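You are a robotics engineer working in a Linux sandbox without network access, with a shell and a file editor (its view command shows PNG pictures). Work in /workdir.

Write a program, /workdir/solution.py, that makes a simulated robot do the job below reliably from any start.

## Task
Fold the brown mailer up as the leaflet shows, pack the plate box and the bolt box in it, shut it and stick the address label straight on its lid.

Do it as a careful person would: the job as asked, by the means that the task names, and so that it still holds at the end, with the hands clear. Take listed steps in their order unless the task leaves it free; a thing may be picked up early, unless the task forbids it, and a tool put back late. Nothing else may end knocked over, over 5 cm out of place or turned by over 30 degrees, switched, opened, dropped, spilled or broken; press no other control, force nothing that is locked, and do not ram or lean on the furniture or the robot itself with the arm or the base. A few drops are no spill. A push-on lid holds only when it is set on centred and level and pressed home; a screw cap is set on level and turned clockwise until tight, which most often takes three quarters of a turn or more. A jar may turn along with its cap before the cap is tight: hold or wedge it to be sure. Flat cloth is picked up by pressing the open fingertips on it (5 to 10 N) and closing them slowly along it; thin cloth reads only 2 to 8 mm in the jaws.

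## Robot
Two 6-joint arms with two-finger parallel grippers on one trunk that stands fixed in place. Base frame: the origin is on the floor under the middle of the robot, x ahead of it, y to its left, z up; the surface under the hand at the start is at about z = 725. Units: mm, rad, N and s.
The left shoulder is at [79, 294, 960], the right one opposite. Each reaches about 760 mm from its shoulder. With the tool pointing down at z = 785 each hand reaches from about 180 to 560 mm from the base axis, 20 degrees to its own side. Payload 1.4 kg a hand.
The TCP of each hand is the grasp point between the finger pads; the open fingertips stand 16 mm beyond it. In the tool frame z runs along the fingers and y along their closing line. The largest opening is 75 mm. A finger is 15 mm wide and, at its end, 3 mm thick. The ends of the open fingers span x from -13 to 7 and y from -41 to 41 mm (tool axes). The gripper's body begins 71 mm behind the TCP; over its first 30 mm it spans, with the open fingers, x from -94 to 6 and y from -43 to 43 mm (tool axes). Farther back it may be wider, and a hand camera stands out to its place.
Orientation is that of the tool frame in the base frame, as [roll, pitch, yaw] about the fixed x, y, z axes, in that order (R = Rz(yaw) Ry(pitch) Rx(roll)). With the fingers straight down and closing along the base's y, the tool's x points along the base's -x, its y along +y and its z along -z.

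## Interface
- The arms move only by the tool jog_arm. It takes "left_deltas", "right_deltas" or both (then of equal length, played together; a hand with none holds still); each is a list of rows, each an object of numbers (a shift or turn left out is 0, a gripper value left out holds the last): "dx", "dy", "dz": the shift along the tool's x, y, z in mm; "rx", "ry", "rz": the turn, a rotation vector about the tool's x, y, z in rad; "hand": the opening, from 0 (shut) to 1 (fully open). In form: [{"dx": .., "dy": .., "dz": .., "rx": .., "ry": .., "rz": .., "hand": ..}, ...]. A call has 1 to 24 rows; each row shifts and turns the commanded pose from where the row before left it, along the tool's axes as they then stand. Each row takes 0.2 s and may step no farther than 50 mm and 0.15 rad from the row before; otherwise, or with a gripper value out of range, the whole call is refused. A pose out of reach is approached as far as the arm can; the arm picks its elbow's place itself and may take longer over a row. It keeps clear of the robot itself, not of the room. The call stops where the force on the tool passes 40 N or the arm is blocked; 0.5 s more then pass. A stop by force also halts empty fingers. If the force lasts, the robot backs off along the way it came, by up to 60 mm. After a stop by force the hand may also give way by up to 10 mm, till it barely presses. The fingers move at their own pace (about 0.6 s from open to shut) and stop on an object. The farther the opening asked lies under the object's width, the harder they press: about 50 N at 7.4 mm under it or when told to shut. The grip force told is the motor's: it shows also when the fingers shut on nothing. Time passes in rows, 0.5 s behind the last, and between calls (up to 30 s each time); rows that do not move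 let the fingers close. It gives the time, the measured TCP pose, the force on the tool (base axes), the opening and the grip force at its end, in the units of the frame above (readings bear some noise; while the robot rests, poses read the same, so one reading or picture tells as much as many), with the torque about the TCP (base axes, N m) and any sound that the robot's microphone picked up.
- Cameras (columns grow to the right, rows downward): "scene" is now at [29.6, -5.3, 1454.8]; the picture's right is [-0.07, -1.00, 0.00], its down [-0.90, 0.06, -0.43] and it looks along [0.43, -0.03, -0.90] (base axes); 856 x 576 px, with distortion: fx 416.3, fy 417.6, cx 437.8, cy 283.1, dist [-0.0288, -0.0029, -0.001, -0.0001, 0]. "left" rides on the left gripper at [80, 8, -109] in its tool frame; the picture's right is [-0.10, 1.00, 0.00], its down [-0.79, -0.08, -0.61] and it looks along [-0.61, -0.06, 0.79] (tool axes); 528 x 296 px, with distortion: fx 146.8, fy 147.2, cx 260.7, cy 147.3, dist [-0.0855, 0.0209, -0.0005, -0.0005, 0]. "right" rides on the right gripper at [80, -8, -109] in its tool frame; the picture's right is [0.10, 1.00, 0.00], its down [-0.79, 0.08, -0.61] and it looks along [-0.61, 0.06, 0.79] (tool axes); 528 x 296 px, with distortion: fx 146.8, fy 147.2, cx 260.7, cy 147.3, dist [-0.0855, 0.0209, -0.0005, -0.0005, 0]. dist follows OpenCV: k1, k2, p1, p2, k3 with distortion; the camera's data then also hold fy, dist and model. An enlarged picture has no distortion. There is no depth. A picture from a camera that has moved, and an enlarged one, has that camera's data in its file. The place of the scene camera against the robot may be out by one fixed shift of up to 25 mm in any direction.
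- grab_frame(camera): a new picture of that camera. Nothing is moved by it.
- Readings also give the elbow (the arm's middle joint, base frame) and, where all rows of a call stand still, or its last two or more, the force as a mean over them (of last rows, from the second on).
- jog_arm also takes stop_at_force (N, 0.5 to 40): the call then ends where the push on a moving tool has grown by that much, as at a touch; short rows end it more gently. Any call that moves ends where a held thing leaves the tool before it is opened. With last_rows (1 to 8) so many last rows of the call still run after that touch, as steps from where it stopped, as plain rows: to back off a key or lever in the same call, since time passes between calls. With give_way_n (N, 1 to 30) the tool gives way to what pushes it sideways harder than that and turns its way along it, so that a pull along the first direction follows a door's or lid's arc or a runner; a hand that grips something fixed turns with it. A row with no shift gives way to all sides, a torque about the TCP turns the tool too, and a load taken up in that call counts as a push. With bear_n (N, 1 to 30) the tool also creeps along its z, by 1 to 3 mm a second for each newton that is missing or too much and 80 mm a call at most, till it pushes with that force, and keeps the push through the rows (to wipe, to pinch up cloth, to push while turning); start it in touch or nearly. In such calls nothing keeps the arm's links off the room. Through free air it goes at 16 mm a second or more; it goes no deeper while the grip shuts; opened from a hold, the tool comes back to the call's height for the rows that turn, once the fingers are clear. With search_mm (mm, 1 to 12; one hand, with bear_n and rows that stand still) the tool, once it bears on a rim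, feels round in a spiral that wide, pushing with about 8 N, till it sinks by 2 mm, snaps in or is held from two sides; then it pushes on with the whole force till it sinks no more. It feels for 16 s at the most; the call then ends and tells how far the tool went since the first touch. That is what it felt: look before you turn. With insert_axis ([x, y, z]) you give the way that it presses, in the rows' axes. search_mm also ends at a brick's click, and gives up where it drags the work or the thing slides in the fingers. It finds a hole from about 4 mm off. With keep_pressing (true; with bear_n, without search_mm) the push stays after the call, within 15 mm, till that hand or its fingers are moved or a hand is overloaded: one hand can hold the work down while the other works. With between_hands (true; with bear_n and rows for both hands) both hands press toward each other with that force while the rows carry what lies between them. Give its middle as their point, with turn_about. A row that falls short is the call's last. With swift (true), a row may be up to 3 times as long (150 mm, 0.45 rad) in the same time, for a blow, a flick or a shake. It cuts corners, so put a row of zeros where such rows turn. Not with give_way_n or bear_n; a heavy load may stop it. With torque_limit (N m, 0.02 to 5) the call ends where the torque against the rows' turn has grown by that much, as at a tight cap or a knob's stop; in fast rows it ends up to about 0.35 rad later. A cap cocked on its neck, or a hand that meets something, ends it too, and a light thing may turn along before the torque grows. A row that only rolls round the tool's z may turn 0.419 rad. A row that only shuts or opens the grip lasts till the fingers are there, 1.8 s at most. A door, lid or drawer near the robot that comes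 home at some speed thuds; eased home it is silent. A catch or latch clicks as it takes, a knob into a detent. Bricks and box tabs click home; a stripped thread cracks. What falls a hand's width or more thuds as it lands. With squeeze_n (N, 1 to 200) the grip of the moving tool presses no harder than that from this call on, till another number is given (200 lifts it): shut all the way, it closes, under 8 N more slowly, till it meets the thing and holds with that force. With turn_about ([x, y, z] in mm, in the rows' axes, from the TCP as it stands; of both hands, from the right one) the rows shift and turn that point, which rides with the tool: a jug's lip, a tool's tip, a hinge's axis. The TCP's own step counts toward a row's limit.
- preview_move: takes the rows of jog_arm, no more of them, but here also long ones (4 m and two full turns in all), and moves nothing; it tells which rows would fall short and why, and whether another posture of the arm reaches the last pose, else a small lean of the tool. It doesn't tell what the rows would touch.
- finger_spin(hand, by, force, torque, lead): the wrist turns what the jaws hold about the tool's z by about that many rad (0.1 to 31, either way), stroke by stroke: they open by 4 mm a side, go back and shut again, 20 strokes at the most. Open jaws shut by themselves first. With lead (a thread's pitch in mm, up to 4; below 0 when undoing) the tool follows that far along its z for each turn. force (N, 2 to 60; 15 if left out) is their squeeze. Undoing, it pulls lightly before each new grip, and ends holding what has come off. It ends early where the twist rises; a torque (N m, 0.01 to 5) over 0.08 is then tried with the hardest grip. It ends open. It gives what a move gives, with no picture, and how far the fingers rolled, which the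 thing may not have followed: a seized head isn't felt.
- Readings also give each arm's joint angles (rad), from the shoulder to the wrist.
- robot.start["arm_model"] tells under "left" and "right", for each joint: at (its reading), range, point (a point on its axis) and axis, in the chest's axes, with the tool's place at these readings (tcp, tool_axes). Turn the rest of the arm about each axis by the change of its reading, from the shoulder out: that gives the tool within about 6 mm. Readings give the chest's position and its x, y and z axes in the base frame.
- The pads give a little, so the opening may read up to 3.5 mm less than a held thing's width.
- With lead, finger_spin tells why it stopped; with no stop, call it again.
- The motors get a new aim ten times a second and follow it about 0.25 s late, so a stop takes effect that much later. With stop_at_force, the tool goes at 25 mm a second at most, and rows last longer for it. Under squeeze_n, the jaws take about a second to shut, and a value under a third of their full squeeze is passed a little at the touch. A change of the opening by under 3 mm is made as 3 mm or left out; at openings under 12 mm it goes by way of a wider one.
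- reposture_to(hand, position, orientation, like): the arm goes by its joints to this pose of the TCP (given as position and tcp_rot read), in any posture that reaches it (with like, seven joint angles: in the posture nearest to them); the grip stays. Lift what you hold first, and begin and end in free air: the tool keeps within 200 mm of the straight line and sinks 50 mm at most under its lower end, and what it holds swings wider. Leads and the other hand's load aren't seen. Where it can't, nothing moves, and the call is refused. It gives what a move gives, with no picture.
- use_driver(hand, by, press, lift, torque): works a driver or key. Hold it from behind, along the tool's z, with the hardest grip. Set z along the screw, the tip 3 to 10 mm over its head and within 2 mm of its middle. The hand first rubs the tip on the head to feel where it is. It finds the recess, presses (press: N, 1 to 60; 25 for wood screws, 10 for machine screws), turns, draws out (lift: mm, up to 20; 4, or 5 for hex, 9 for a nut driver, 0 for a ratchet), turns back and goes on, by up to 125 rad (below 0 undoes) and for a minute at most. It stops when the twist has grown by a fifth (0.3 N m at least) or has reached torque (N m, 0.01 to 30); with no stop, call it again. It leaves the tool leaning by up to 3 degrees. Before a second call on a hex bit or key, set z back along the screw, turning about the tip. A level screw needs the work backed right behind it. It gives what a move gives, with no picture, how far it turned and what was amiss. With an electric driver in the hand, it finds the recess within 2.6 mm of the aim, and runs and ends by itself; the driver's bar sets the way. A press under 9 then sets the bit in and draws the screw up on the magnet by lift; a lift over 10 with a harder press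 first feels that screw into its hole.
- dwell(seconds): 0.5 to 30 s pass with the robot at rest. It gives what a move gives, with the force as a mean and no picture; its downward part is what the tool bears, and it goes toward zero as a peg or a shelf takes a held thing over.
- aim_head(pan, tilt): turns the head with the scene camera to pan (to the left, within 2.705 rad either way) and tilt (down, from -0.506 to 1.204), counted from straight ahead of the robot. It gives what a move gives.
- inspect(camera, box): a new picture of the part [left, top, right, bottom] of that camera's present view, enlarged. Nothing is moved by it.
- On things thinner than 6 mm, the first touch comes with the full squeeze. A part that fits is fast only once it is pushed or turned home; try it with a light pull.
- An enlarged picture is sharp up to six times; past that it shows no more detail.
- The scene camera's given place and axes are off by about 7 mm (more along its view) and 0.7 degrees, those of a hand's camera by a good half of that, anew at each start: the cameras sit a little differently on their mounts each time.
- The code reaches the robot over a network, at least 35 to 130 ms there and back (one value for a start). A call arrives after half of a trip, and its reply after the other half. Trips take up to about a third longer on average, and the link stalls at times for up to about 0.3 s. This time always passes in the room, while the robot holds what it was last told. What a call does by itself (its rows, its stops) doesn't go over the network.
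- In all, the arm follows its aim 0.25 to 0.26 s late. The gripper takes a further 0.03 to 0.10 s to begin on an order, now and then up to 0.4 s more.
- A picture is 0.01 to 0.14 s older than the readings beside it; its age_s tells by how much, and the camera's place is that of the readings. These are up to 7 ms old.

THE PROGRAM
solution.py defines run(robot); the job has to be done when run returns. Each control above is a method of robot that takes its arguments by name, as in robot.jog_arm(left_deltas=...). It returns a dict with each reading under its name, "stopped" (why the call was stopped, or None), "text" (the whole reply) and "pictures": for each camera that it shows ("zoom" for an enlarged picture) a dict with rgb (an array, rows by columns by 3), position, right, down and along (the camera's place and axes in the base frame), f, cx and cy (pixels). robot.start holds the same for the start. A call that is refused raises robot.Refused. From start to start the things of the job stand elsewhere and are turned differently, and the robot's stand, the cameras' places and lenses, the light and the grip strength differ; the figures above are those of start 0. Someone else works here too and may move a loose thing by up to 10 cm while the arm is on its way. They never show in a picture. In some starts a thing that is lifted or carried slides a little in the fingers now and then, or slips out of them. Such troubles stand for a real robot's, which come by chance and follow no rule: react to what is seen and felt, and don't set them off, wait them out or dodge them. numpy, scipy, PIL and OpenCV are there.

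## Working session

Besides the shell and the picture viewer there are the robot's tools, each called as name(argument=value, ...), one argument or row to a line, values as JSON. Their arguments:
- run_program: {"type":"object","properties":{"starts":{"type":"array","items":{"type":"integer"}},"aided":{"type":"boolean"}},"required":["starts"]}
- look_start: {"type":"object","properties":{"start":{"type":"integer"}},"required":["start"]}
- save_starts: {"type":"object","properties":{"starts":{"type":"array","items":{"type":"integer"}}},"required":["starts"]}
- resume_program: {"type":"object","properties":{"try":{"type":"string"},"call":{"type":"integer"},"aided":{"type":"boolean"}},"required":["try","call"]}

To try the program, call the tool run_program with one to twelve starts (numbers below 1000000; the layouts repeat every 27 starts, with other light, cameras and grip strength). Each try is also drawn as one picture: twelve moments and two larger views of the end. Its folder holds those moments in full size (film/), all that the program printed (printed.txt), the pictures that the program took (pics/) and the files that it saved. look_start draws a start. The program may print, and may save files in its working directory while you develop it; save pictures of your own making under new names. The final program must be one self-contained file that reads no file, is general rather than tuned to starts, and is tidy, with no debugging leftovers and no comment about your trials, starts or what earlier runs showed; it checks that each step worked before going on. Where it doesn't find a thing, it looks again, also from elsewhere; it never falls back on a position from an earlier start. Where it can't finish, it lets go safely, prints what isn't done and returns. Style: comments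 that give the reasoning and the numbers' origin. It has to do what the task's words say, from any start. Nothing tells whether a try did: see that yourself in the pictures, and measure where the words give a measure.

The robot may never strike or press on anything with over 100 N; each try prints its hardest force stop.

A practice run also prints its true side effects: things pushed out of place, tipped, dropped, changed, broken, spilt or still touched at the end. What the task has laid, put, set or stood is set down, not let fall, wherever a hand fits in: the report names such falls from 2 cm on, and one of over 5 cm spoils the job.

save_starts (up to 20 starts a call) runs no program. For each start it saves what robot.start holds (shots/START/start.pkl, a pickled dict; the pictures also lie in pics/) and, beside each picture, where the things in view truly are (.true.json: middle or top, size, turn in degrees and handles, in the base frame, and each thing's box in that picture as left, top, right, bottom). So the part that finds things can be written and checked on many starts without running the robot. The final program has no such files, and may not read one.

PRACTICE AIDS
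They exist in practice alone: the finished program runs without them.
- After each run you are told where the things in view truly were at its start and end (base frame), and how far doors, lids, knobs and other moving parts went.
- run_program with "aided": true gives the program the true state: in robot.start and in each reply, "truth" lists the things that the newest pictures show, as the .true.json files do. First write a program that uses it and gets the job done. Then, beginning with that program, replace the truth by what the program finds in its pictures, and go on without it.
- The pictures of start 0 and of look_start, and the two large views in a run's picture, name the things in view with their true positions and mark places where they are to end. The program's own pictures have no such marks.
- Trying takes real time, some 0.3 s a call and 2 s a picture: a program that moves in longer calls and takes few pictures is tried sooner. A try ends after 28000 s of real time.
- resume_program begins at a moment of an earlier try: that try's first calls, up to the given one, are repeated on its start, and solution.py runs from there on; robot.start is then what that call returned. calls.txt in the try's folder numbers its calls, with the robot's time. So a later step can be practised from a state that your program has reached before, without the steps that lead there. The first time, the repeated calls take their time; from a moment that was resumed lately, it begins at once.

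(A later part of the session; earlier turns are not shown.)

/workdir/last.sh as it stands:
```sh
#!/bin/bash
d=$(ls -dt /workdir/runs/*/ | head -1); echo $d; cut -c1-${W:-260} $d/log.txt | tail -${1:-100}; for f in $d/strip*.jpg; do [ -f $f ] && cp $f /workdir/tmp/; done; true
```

resume_program(
  try="072_start10",
  call=360,
  aided=true,
)

```text
start 10: the program ran to its end; ended at 741 s after 23 calls; force stops 1, the hardest at 43 N; side effects: kit box left side is still touched; kit box left inner is still touched; kit box left roll is still touched; picture: runs/076_start10/film.png
truly, at the start (base frame, mm): brown mailer middle [394.0, 21.0, 726.0], turned -90.0 degrees; plate box middle [336.0, 366.0, 735.0], turned -179.0 degrees; brown mailer inside top [398.0, 21.0, 728.0], turned -90.0 degrees; bolt box middle [536.0, 351.0, 734.0], turned 176.0 degrees; address label middle [570.0, -256.0, 800.0], turned -124.0 degrees; brown mailer left inner wall middle [394.0, 230.0, 726.0], turned to 0.0 degrees (shut 90.0, open 0.0); brown mailer left wall top middle [394.0, 196.0, 726.0], turned to 0.0 degrees (shut 90.0, open 0.0); brown mailer left outer wall middle [394.0, 161.0, 726.0], turned to 0.0 degrees (shut 90.0, open 0.0); brown mailer right front ear middle [302.0, -111.0, 726.0], turned to -0.0 degrees (shut 90.0, open 0.0); brown mailer front wall middle [301.0, 21.0, 726.0], turned to 0.0 degrees (shut 90.0, open 0.0); brown mailer left front ear middle [302.0, 153.0, 726.0], turned to -0.0 degrees (shut 90.0, open 0.0); brown mailer left back ear middle [486.0, 153.0, 726.0], turned to 0.0 degrees (shut 90.0, open 0.0); brown mailer right outer wall middle [394.0, -119.0, 726.0], turned to 0.0 degrees (shut 90.0, open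 0.0); brown mailer right wall top middle [393.0, -154.0, 726.0], turned to 0.0 degrees (shut 90.0, open 0.0); brown mailer right inner wall middle [393.0, -188.0, 726.0], turned to 0.0 degrees (shut 90.0, open 0.0); brown mailer right back ear middle [485.0, -112.0, 726.0], turned to 0.0 degrees (shut 90.0, open 0.0)
truly, at the end (base frame, mm): brown mailer middle [390.0, 12.0, 726.0], turned -98.0 degrees; plate box middle [336.0, 366.0, 735.0], turned -179.0 degrees; brown mailer inside top [394.0, 11.0, 728.0], turned -98.0 degrees; bolt box middle [536.0, 351.0, 734.0], turned 176.0 degrees; brown mailer left outer wall middle [405.0, 119.0, 758.0], turned to 90.4 degrees (shut 90.0, open 0.0); brown mailer left inner wall middle [404.0, 112.0, 761.0], turned to 111.2 degrees (shut 90.0, open 0.0); brown mailer left wall top middle [405.0, 115.0, 791.0], turned to 68.8 degrees (shut 90.0, open 0.0); brown mailer left front ear middle [369.0, 121.0, 758.0], turned to 90.0 degrees (shut 90.0, open 0.0); brown mailer front wall middle [327.0, 21.0, 758.0], turned to 86.6 degrees (shut 90.0, open 0.0); brown mailer right front ear middle [339.0, -87.0, 758.0], turned to 89.4 degrees (shut 90.0, open 0.0); brown mailer back wall middle [454.0, 2.0, 758.0], turned to 83.7 degrees (shut 90.0, open 0.0); brown mailer right back ear middle [412.0, -95.0, 760.0], turned to 96.1 degrees (shut 90.0, open 0.0); brown mailer lid middle [463.0, 1.0, 849.0], turned to 1.2 degrees (shut 90.0, open 0.0); brown mailer left lid wing middle [477.0, 120.0, 850.0], turned to 6.8 degrees (shut 90.0, open 0.0); brown mailer right lid wing middle [435.0, -114.0, 851.0], turned to 29.6 degrees (shut 90.0, open 0.0); brown mailer right outer wall middle [370.0, -127.0, 727.0], turned to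 0.0 degrees (shut 90.0, open 0.0)
truly, parts that move: brown mailer left inner wall turns from 90 (shut) to 0 (open) degrees: 0 at the start, 0 to 111.8 on the way, 111.2 at the end; brown mailer left wall top turns from 90 (shut) to 0 (open) degrees: 0 at the start, 0 to 70.4 on the way, 68.8 at the end; brown mailer left outer wall turns from 90 (shut) to 0 (open) degrees: 0 at the start, 0 to 90.4 on the way, 90.4 at the end; brown mailer right front ear turns from 90 (shut) to 0 (open) degrees: -0 at the start, -0 to 89.5 on the way, 89.4 at the end; brown mailer front wall turns from 90 (shut) to 0 (open) degrees: 0 at the start, 0 to 87 on the way, 86.6 at the end; brown mailer left front ear turns from 90 (shut) to 0 (open) degrees: -0 at the start, -0 to 90.3 on the way, 90 at the end; brown mailer left back ear turns from 90 (shut) to 0 (open) degrees: 0 at the start, 0 to 0 on the way, 0 at the end; brown mailer right outer wall turns from 90 (shut) to 0 (open) degrees: 0 at the start, 0 to 0.1 on the way, 0 at the end
```

```bash
cd /workdir && W=230 ./last.sh 60 | sed 's/Rinner=2. //; s/Rwing=3. //; s/Lwing=. //; s/| \[.*//'
```

```text
/workdir/runs/076_start10/
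   travel right attempt 0 free -7 need -8
SNAP 0 724s start: Lfe=90 Linner=106 Louter=90 Ltop=70 Rbe=96 Rfe=90 back=84 front=87 
   palm [-103.  -47.   63.] tip [-103.   20.    8.] F [-0.  0. 31.] 12.9
SNAP 1 733s ready: Lfe=90 Linner=112 Louter=90 Ltop=68 Rbe=96 Rfe=89 back=84 front=87 
   palm [-105.  -46.   64.] tip [-105.   22.   10.] F [-2. -2. 26.] 8.5
MARK ready call 11 (+317)
SNAP 2 735s jab 36: Lfe=90 Linner=112 Louter=90 Ltop=68 Rbe=96 Rfe=89 back=84 front=87 
   palm [-102.  -43.   69.] tip [-102.   26.   16.] F [-3. -1. 20.] 8.5
SNAP 3 737s jab 44: Lfe=90 Linner=111 Louter=90 Ltop=69 Rbe=96 Rfe=89 back=84 front=87 
   palm [-103.  -43.   68.] tip [-103.   26.   15.] F [-1. -3. 24.] 8.5
739s stops so far: 1, the hardest at 43 N stopped in row 6 (left hand): the force on the tool passed its limit at 43 N (the readings are from after the stop); the commanded pose is now the measured one
SNAP 4 739s blocked: Lfe=90 Linner=111 Louter=90 Ltop=69 Rbe=96 Rfe=89 back=84 front=87 
   palm [-104.  -41.   71.] tip [-104.   30.   20.] F [-1. -5. 15.] 8.5
740s left hand out of reach, approached as far as the arm can: row 4 (row 4: the arm would meet the other arm; short by 3.0 mm and 0.017 rad) stops so far: 1, the hardest at 43 N
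CRASH Blocked('a pose is out of reach') run:1461 go:1336 go:438
SNAP 5 740s crash: Lfe=90 Linner=111 Louter=90 Ltop=69 Rbe=96 Rfe=89 back=84 front=87 
```

```bash
cd /workdir; ls; wc -l src/*.py devlayer.py exp.py; cat exp.py; ls runs | tail -8
```

```text
__pycache__
build.sh
core.py
dev.py
devlayer.py
dry.py
exp.py
last.sh
maps.py
old
pics
runs
shots
solution.py
src
start0
t1.py
t2.py
t3.py
t4.py
t5.py
tmp
vis.py
  251 src/a_base.py
  102 src/b_mailer.py
  122 src/c_rig.py
  301 src/d_see.py
  244 src/m_job.py
  259 src/n_fold.py
  154 devlayer.py
   29 exp.py
 1462 total
@guarded
def run(robot):
    job = begin(robot, '/workdir/runs/072_start10/righted.pkl'); rig = job.rig; TRACE[0] = 1
    palm = vec(6, 0, -71)
    rig.aims['right'] = rig.here('right').moved(0, 62, -22 * UP); rig.commanded['right'] = rig.arms['right'].command(rig.aims['right'])
    rig.aims['left'] = rig.here('left', palm).moved(0, 13, -30 * UP); rig.commanded['left'] = rig.arms['left'].command(rig.aims['left'])
    job.angles.update({'left outer': 90, 'left top': 70, 'left inner': 108})
    job.let_go('right', 90)
    job.travel('right', Aim(vec(20, -10, 60), pointing(180, 15, 0), 75).placed(job.mailer))
    def see(tag):
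        r = rig.robot.grab_frame(camera='right')['pictures']['right']
        v = View(r, (np.zeros((1, 3)), np.zeros(1)), rig.camera_error('right', rig.read('right')))
        px = v.project(job.mailer(np.array([(-102, y, z) for y in (-62, 62) for z in (0, 65)], float)))
        c = px.mean(0); h = max((px.max(0) - px.min(0))[0] / 2 + 5, 44)
        job.snap(tag, cam='right', box=[c[0] - h, c[1] - h * .67, c[0] + h, c[1] + h * .67])
        log('   palm', job.mailer.local(rig.tip('left', palm)), 'tip', job.mailer.local(rig.tip('left')), 'F', job.mailer.R.T @ rig.force('left'), rig.opening('left'))
    see('start')
    a = rig.aims['left']
    for w, q, f in ((13, 200, 12), (0, 8, 6), (0, 4, 6), (0, 4, 16), (0, 4, 24)):
        rig.go({'left': [a.moved(0, w, -f * UP)] * 4}, squeeze_n=q)
    see('ready')
    mark(job, 'ready')
    for f in (36, 44, 52):
        try:
            rig.go({'left': [a.moved(0, 0, -f * UP), a.moved(0, 0, -f * UP), a.moved(0, 0, -20 * UP)]}, step=50, swing=0.149)
        except Blocked:
            see('blocked')
            rig.go({'left': [a.moved(0, 0, -f * UP) for f in (10, 20)]})
        see(f'jab {f}')
069_start10
070_start10
071_start10
072_start10
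073_start10
074_start10
075_start10
076_start10
```

```bash
cd /workdir; cat src/a_base.py src/b_mailer.py src/c_rig.py
```

```text
import re

import cv2
import numpy as np
from scipy.spatial import cKDTree
from scipy.spatial.transform import Rotation

UP = np.array([0.0, 0.0, 1.0])
HANDS = ("left", "right")
OTHER = {"left": "right", "right": "left"}
# The sign of the mailer's x on each hand's side (x runs to the robot's right, y to the lid).
SIDE = {"left": -1, "right": 1}


class GiveUp(Exception):
    """The job cannot go on; the text says what is not done."""


class Blocked(Exception):
    """A move ended before its last row."""


# ---------------------------------------------------------------- geometry

def vec(*v):
    return np.array(v, float)


def unit(v):
    return v / np.linalg.norm(v, axis=-1, keepdims=True)


def turn(rotvec):
    return cv2.Rodrigues(np.asarray(rotvec, float))[0]


def rotvec(R):
    return Rotation.from_matrix(R).as_rotvec()


def sin(deg):
    return np.sin(np.radians(deg))


def cos(deg):
    return np.cos(np.radians(deg))


def wrap(deg):
    return (deg + 180) % 360 - 180


def yawed(deg):
    return turn(UP * np.radians(deg))


def axes(z, x):
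    """The tool attitude with its fingers along z and its camera side as near to x as can be."""
    z = unit(np.asarray(z, float))
    x = unit(x - z * (x @ z))
    return np.column_stack([x, np.cross(z, x), z])


def pointing(azimuth, tilt, camera):
    """Fingers `tilt` degrees off straight down towards `azimuth`, the camera on the side `camera`."""
    return axes(vec(cos(azimuth) * sin(tilt), sin(azimuth) * sin(tilt), -cos(tilt)),
                vec(cos(camera), sin(camera), 0))


class Frame:
    """A place on the table: an origin and a turn about the vertical."""

    def __init__(self, origin, yaw):
        self.origin, self.yaw, self.R = np.asarray(origin, float), float(yaw), yawed(yaw)

    def __call__(self, *p):
        return self.origin + np.asarray(p[0] if len(p) == 1 else p, float) @ self.R.T

    def local(self, p):
        return (np.asarray(p, float) - self.origin) @ self.R


# ---------------------------------------------------------------- the arms

# The middle of the shut fingertips in the tool frame (task sheet: 16 mm beyond the TCP).
TIP = vec(1, 0, 16)
OPEN = 75.0


def fingertip(R, towards, opening=OPEN):
    """The tool point at the tip of that finger which lies towards the given direction. The tip is
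    12 mm wide, so a leaning finger stands on its lower corner."""
    return TIP + vec(-6 * np.clip(R[2, 0] / 0.15, -1, 1), np.sign(R[:, 1] @ towards) * (opening / 2 + 1), 0)


def leading(R, push):
    """The point of the shut fingertips (12 by 5 mm) that comes first in the direction `push`."""
    return TIP + np.clip(unit(push) @ R / 0.3, -1, 1) * (6, 2.5, 0)


def _attitudes(step=13):
    tilts = np.arange(0, 80, step)
    ways = [(a, t) for t in tilts for a in np.linspace(0, 360, int(360 * sin(t) / step) + 1, endpoint=False)]
    return np.array([pointing(a, t, a) @ yawed(roll) for a, t in ways for roll in range(0, 360, 20)])


# All attitudes with the fingers pointing below the level, and what it costs to swing from one to another.
ATTITUDES = _attitudes()
SWING = np.degrees(np.arccos(np.clip((np.inner(*[ATTITUDES.reshape(-1, 9).astype(np.float32)] * 2) - 1) / 2, -1, 1)))
SWING_COST = np.where(SWING < 25, 0.02 * SWING ** 2, np.inf)


class Aim:
    """A waypoint: tool point `at` on `point` with attitude R, exerting `force` there."""

    def __init__(self, point, R, opening=None, force=None, at=TIP):
        self.point, self.R, self.opening, self.at = np.asarray(point, float), R, opening, at
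        self.force = None if force is None else np.asarray(force, float)

    @property
    def tcp(self):
        return self.point - self.R @ self.at

    def moved(self, shift, opening=None, force=None):
        return Aim(self.point + shift, self.R, self.opening if opening is None else opening, force, self.at)

    def placed(self, frame):
        """The same waypoint, given in `frame`, in base coordinates."""
        force = None if self.force is None else frame.R @ self.force
        return Aim(frame(self.point), frame.R @ self.R, self.opening, force, self.at)


class Arm:
    """Kinematics of one arm, with its link lengths taken from robot.start["arm_model"]."""

    JOINTS = [0, 1, 3, 4, 5, 6]       # the third of the seven readings is no joint and stays 0
    # N m per rad: the torque read over how far each joint stays behind its command.
    # The links bend by another 6 % of that, which only the hand's camera shows.
    STIFFNESS = vec(80, 80, 80, 10, 10, 10) / 1.06

    # What the calibration may find, as standard deviations: offsets of the six joints (degrees), a shift
    # of the whole arm (mm), and the hand camera's shift (mm) and turn (degrees) on its mount.
    SLACK = vec(1, 1, 1, 4, 4, 4, 10, 10, 10, 3, 3, 3, 0.4, 0.4, 0.4)

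    def __init__(self, model, chest):
        self.errors = np.zeros(len(self.SLACK))
        pick = lambda key: np.array(model[key], float)[self.JOINTS]
        self.rest, self.range = pick("at"), pick("range")
        self.points, self.axes = pick("point") + chest, unit(pick("axis"))
        self.tcp = np.array(model["tcp"]) + chest
        u, _, v = np.linalg.svd(np.array(model["tool_axes"]).T)
        self.R = u @ v
        # With all joints at zero the arm stands upright, which lays its lengths bare.
        p, R, pts, axs = self.chain(np.zeros(6))
        self.sign = -np.sign(axs[0, 2])
        self.foot, self.shoulder = pts[0], pts[1]
        self.upper = np.linalg.norm(pts[2] - pts[1])
        fore = pts[3] - pts[2]
        self.fore, self.crank = np.linalg.norm(fore), np.arctan2(fore[0], fore[2])
        wrist = vec(pts[5, 0], pts[4, 1], pts[4, 2])
        self.neck, self.wrist = np.linalg.norm(wrist - pts[3]), R.T @ (wrist - p)

    def chain(self, q):
        R, t, pts, axs = np.eye(3), np.zeros(3), [], []
        for point, axis, angle in zip(self.points, self.axes, q - self.rest):
            pts.append(R @ point + t)
            axs.append(R @ axis)
            Q = turn(axis * angle)
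            t, R = R @ (point - Q @ point) + t, R @ Q
        return R @ self.tcp + t, R @ self.R, np.array(pts), np.array(axs)

    def solve(self, p, R, true=True):
        """Joint readings for true (or read) TCP poses of any leading shape, their least distance from a
        limit (negative if out of reach), and the places of shoulder, elbow, wrist pitch joint and wrist."""
        dot = lambda a, b: (a * b).sum(-1)
        offsets, shift = np.radians(self.errors[:6]) * true, self.errors[6:9] * true
        wrist = p - shift + R @ self.wrist
        azimuth = np.arctan2(wrist[..., 1] - self.foot[1], wrist[..., 0] - self.foot[0])
        out = np.stack([np.cos(azimuth), np.sin(azimuth), 0 * azimuth], -1)
        across = np.cross(UP, out)
        z, x = R[..., 2], R[..., 0]
        pitch = np.arctan2(dot(z, out), z[..., 2]) % (2 * np.pi)
        neck = np.sin(pitch)[..., None] * out + np.cos(pitch)[..., None] * UP
        joint = wrist - self.neck * neck
        shoulder = vec(*self.foot[:2], self.shoulder[2]) + (self.shoulder[0] - self.foot[0]) * out
        r, h = dot(joint - shoulder, out), (joint - shoulder)[..., 2]
        bend = (r * r + h * h - self.upper ** 2 - self.fore ** 2) / (2 * self.upper * self.fore)
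        gamma = np.arccos(np.clip(bend, -1, 1))
        q2 = np.arctan2(r, h) - np.arctan2(self.fore * np.sin(gamma), self.upper + self.fore * np.cos(gamma))
        q3 = gamma - self.crank
        x0 = np.cos(pitch)[..., None] * out - np.sin(pitch)[..., None] * UP
        q = np.stack([-self.sign * azimuth, q2, q3, pitch - q2 - q3,
                      np.arccos(np.clip(-self.sign * dot(z, across), -1, 1)),
                      -self.sign * np.arctan2(dot(np.cross(x0, x), z), dot(x0, x))], -1) - offsets
        margin = np.minimum(q - self.range[:, 0], self.range[:, 1] - q).min(-1)
        # A nearly stretched elbow counts as a limit too: there the arm cannot push along itself.
        margin = np.minimum(margin, 3 * (0.94 - bend))
        elbow = shoulder + self.upper * (np.sin(q2)[..., None] * out + np.cos(q2)[..., None] * UP)
        return q, margin, np.stack([shoulder, elbow, joint, wrist], -2) + shift

    def place(self, q, errors=None):
        """The true pose at these joint readings."""
        errors = self.errors if errors is None else errors
        p, R = self.chain(q + np.radians(errors[:6]))[:2]
        return p + errors[6:9], R

    def true(self, p, R, errors=None):
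        """The true pose for a pose as it is read."""
        q = self.solve(p, R, False)[0]
        (p0, R0), (p1, R1) = self.chain(q)[:2], self.place(q, errors)
        return p + p1 - p0, R1 @ R0.T @ R

    def command(self, aim):
        """The pose to command so that the soft joints, once bent, give the aim's pose and force."""
        q = self.solve(aim.tcp, aim.R)[0]
        p0, R0 = self.place(q)
        if aim.force is not None:
            pts, axs = self.chain(q + np.radians(self.errors[:6]))[2:]
            q = q + np.cross(axs, aim.point - self.errors[6:9] - pts) @ aim.force / 1000 / self.STIFFNESS
        p1, R1 = self.chain(q)[:2]
        return aim.tcp + p1 - p0, R1 @ R0.T @ aim.R


def hand_balls(opening):
    """Balls (x, y, z, radius; tool frame) that fill fingers, slide, motor and camera."""
    finger = [(1, 1, 13, 3), (-4, 3, 0, 6), (-2, 4, -15, 7), (-20, 4, -12, 6), (-2, 7, -32, 9),
              (-22, 7, -32, 9), (-42, 6, -32, 8)]
    balls = [(x, s * (opening / 2 + y), z, r) for x, y, z, r in finger for s in (-1, 1)]
    balls += [(x, s * (opening / 2 + 10), -58, 13) for x in (-6, -32, -58, -85) for s in (-1, 1)]
    balls += [(x, y, -86, 20) for x in (-12, -44, -76) for y in (-26, 0, 26)]
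    balls += [(-44, 0, -120, 34), (-44, 0, -166, 40), (10, 0, -127, 9), (35, 0, -127, 9),
              (60, 0, -127, 9), (86, 0, -126, 22)]
    return np.array(balls, float)


def arm_balls(arm, p, R, opening):
    """Centres (leading shape of p, ball, 3) and radii of the balls that fill a whole arm."""
    hand = hand_balls(opening)
    joints = arm.solve(p, R)[2]
    t = np.linspace(0.2, 1, 5)[:, None]
    links = [joints[..., i, None, :] * (1 - t) + joints[..., i + 1, None, :] * t for i in (0, 1)]
    shoulder, elbow, joint, wrist = np.moveaxis(joints, -2, 0)
    motor = wrist + 65 * unit(np.cross(wrist - joint, np.cross(elbow - shoulder, joint - elbow)))
    centres = p[..., None, :] + hand[:, :3] @ np.swapaxes(R, -1, -2)
    return np.concatenate([centres, motor[..., None, :]] + links, -2), np.r_[hand[:, 3], 35, np.full(10, 42.0)]


def gap(a, b):
    """The least distance between two sets of balls."""
    distance = np.linalg.norm(a[0][..., :, None, :] - b[0][..., None, :, :], axis=-1)
    return (distance - a[1][:, None] - b[1]).min((-1, -2))


# ---------------------------------------------------------------- the mailer

CARD = 3.0


def _blank():
    """The die-cut blank, measured off a rectified picture (mm; x along the box, y to the lid).
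    name: (parent, a point of its crease, the way it lies from there, outline)."""
    both = lambda half: half + [(-x, y) for x, y in half[::-1]]
    notch = [(11, -124), (8, -117), (3, -113.5)]
    panels = {
        "base": (None, None, None, both([(108, -62), (108, 62)])),
        "front": ("base", (0, -62), (0, -1), both([(105.5, -62), (105.5, -124)] + notch)),
        "back": ("base", (0, 62), (0, 1), both([(105, 62), (105, 124.6)])),
        "lid": ("back", (0, 124.6), (0, 1), both([(97, 124.6), (97, 243)])),
        "tuck": ("lid", (0, 243), (0, 1), both([(92.5, 243), (92.5, 282), (90, 291), (83, 298), (73, 301)])),
    }
    ear = [(105, 64), (159, 64), (163, 68), (163, 106), (138, 120), (105, 121.5)]
    wing = [(97, 128), (108, 130), (120, 138), (134, 153), (151, 177), (151, 220), (97, 238)]
    for hand, s in SIDE.items():
        flap = lambda parent, x, outline: (parent, (s * x, 0), (s, 0), [(s * a, b) for a, b in outline])
        panels.update({
            f"{hand} front ear": flap("front", 105, [(x, -y) for x, y in ear]),
            f"{hand} back ear": flap("back", 105, ear),
            f"{hand} wing": flap("lid", 96.5, wing),
            f"{hand} outer": flap("base", 108, [(108, -63), (171, -63), (171, 63), (108, 63)]),
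            f"{hand} top": flap(f"{hand} outer", 171, [(171, -59), (177.4, -59), (177.4, 59), (171, 59)]),
            f"{hand} inner": flap(f"{hand} top", 177.4, [(177.4, -59), (240, -56), (240, 56), (177.4, 59)]),
        })
    return panels


PANELS = _blank()


class Hinge:
    """A crease through `point`; its flap lies along `flat` at 0 degrees and along `raised` at 90."""

    def __init__(self, point, flat, raised=UP):
        self.point, self.flat, self.raised = np.asarray(point, float), np.asarray(flat, float), raised

    def along(self, angle):
        return self.flat * cos(angle) + self.raised * sin(angle)

    def normal(self, angle):
        return self.along(angle + 90)

    def at(self, angle, radius, behind=0.0):
        """A point `radius` out on the flap and `behind` it on the side that pushes it on."""
        return self.point + radius * self.along(angle) - behind * self.normal(angle)

    def astride(self, angle, side, lean):
        """The attitude of fingers that point down both faces of the flap at `angle`. They lean by `lean`
        towards `side`, a way along the crease; the camera is on the other side."""
        return axes(side * sin(lean) - self.along(angle) * cos(lean), -side)


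def panel_poses(angles):
    """For each panel the (R, t) that takes points of the flat blank to their folded places."""
    poses = {}
    for name, (parent, point, way, _) in PANELS.items():
        if parent is None:
            poses[name] = np.eye(3), vec(0, 0, CARD / 2)
            continue
        R, t = poses[parent]
        Q, pivot = turn(vec(way[1], -way[0], 0) * np.radians(angles.get(name, 0.0))), vec(*point, 0)
        poses[name] = R @ Q, t + R @ (pivot - Q @ pivot)
    return poses


def crease(name, angles, x=0.0, y=0.0):
    """The named panel's crease as it now stands (mailer frame), taken at blank position x or y."""
    parent, point, way, _ = PANELS[name]
    R, t = panel_poses(angles)[parent]
    return Hinge(R @ vec(point[0] or x, point[1] or y, 0) + t, R @ vec(*way, 0), R @ UP)


def outside(angles, panel, x, y, behind=0.0):
    """Where the blank's point x, y lies on the panel's outer face (or `behind` it), and the inward normal."""
    R, t = panel_poses(angles)[panel]
    return R @ vec(x, y, -CARD / 2 - behind) + t, R @ UP


def _samples(outline, pitch=8):
    outline = np.array(outline, np.float32)
    low, high = outline.min(0), outline.max(0)
    grid = [(x, y) for x in np.arange(low[0], high[0], pitch) for y in np.arange(low[1], high[1], pitch)]
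    points = [p for p in grid if cv2.pointPolygonTest(outline, (float(p[0]), float(p[1])), True) > 3]
    for a, b in zip(outline, np.roll(outline, -1, 0)):
        points += list(np.linspace(a, b, int(np.linalg.norm(b - a) / pitch) + 1, endpoint=False))
    return np.c_[np.array(points), np.zeros(len(points))]


SAMPLES = {name: _samples(panel[3]) for name, panel in PANELS.items()}


def card_points(angles, names=PANELS):
    """Points all over the folded card (mailer frame)."""
    poses = panel_poses(angles)
    return np.vstack([SAMPLES[name] @ poses[name][0].T + poses[name][1] for name in names])


# ---------------------------------------------------------------- moving the hands

class Rig:
    """Both arms. The robot takes relative rows only, so the commanded poses are kept here."""

    def __init__(self, robot):
        self.robot, self.reading = robot, robot.start
        chest = np.array(robot.start["chest position"], float)
        self.arms = {h: Arm(robot.start["arm_model"][h], chest) for h in HANDS}
        self.commanded = {h: self.read(h) for h in HANDS}
        self.mounts = {h: (robot.start["pictures"][h]["position"] - self.read(h)[0]) @ self.read(h)[1] for h in HANDS}
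        self.aims = {h: self.here(h) for h in HANDS}

    def read(self, hand):
        return (np.array(self.reading[hand + "_position"], float),
                Rotation.from_euler("xyz", self.reading[hand + "_tcp_rot"]).as_matrix())

    def pose(self, hand):
        return self.arms[hand].true(*self.read(hand))

    def camera_error(self, hand, read, errors=None):
        """The rigid motion (R, t) from where the hand's camera is said to be to where it is."""
        arm = self.arms[hand]
        errors = arm.errors if errors is None else errors
        p, R = arm.true(*read, errors)
        Q = R @ turn(np.radians(errors[12:])) @ read[1].T
        return Q, p + R @ (self.mounts[hand] + errors[9:12]) - Q @ (read[0] + read[1] @ self.mounts[hand])

    def tip(self, hand, at=TIP):
        p, R = self.pose(hand)
        return p + R @ at

    def here(self, hand, at=TIP):
        return Aim(self.tip(hand, at), self.pose(hand)[1], at=at)

    def force(self, hand):
        """The force on the tool."""
        return np.array(self.reading[hand + "_ft_force"], float)

    def opening(self, hand):
        return self.reading[hand + "_gripper_width"]

    def jog(self, **arguments):
        self.reading = self.robot.jog_arm(**arguments)

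    def rows(self, goals, step, swing):
        """Cuts the way through `goals` ({hand: (position, attitude, opening)}) into rows.
        Each comes with the commanded poses that it leads to."""
        now, rows = dict(self.commanded), []
        for goal in goals:
            start = dict(now)
            turns = {h: rotvec(start[h][1].T @ goal[h][1]) for h in goal}
            count = int(np.ceil(max(1, *(max(np.linalg.norm(goal[h][0] - start[h][0]) / step,
                                             np.linalg.norm(turns[h]) / swing) - 1e-6 for h in goal))))
            for share in np.arange(1, count + 1) / count:
                row = {}
                for h, (end, _, opening) in goal.items():
                    p, R = start[h][0] + (end - start[h][0]) * share, start[h][1] @ turn(turns[h] * share)
                    delta = np.r_[now[h][1].T @ (p - now[h][0]), rotvec(now[h][1].T @ R)]
                    row[h] = dict(zip(("dx", "dy", "dz", "rx", "ry", "rz"), map(float, delta)))
                    if opening is not None:
                        row[h]["hand"] = float(np.clip(opening / OPEN, 0, 1))
                    now[h] = p, R
                rows.append((row, dict(now)))
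        return rows

    def go(self, paths, step=30.0, swing=0.13, **options):
        """Plays {hand: aim or list of aims} together, `step` mm and `swing` rad a row at the most."""
        paths = {h: path if isinstance(path, list) else [path] for h, path in paths.items()}
        aims = [{h: path[min(i, len(path) - 1)] for h, path in paths.items()} for i in range(max(map(len, paths.values())))]
        rows = self.rows([{h: (*self.arms[h].command(a), a.opening) for h, a in both.items()} for both in aims], step, swing)
        while rows:
            self.jog(**{h + "_deltas": [row[h] for row, _ in rows[:24]] for h in rows[0][0]}, **options)
            stopped = self.reading["stopped"]
            if not stopped and "out of reach" not in self.reading["text"]:
                self.commanded, rows = rows[:24][-1][1], rows[24:]
                continue
            # A stop puts the commands of both hands where the hands are.
            for h in HANDS if stopped else paths:
                self.commanded[h] = self.read(h)
            if not stopped or "held thing left" not in stopped:
                self.aims.update({h: self.here(h) for h in (HANDS if stopped else paths)})
                raise Blocked(stopped or "a pose is out of reach")
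            # Card that springs out from between the fingers is no reason to stop.
            rest = rows[int(re.search(r"row (\d+)", stopped)[1]) - 1:]
            rows = self.rows([{h: (*poses[h], OPEN * row[h]["hand"] if "hand" in row.get(h, ()) else None) for h in HANDS}
                              for row, poses in rest], step, swing)
        self.aims.update(aims[-1])

    def wait(self, seconds):
        self.reading = self.robot.dwell(seconds=seconds)

    def touch(self, hand, aim):
        """Lowers the tool point from where it is onto the surface at `aim`; gives the height read there."""
        self.go({hand: [aim.moved(12 * UP), aim.moved(-2 * UP), aim.moved(-4 * UP, force=-3 * UP)]}, step=7)
        return self.tip(hand, aim.at)[2]

    def press(self, hand, aim, force):
        """Stands the hand on `aim` with a downward force. The arm is stiff that way, so the full force is
        fed forward from the pose read in a light touch, not from the pose aimed at."""
        self.go({hand: [aim.moved(6 * UP), aim, aim.moved(0, force=-9 * UP)]}, step=8)
        self.go({hand: self.here(hand, aim.at).moved(0, aim.opening, -force * UP)}, step=6)

    def balls(self, hand, aim=None, opening=None):
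        aim = aim or self.aims[hand]
        return arm_balls(self.arms[hand], aim.tcp, aim.R, self.opening(hand) if opening is None else opening)

    def margin(self, hand, p, R):
        """How far poses are from the arm's limits (rad). The robot refuses poses with any part of the
        hand within 170 mm of the trunk's middle plane; 100 mm from there count as one radian."""
        balls = hand_balls(OPEN)
        ahead = (p[..., None, 0] + R[..., 0, :] @ balls[:, :3].T - balls[:, 3]).min(-1)
        return np.minimum(self.arms[hand].solve(p, R)[1], (ahead - 160) / 100)

    def glide(self, hand, start, end):
        """Waypoints from one aim to another with all joints turning evenly, which keeps off their limits."""
        arm = self.arms[hand]
        a, b = arm.solve(start.tcp, start.R)[0], arm.solve(end.tcp, end.R)[0]
        poses = [arm.place(q) for q in np.linspace(a, b, int(np.abs(b - a).max() / 0.1) + 2)[1:-1]]
        return [Aim(p + R @ TIP, R, end.opening) for p, R in poses] + [end]
```

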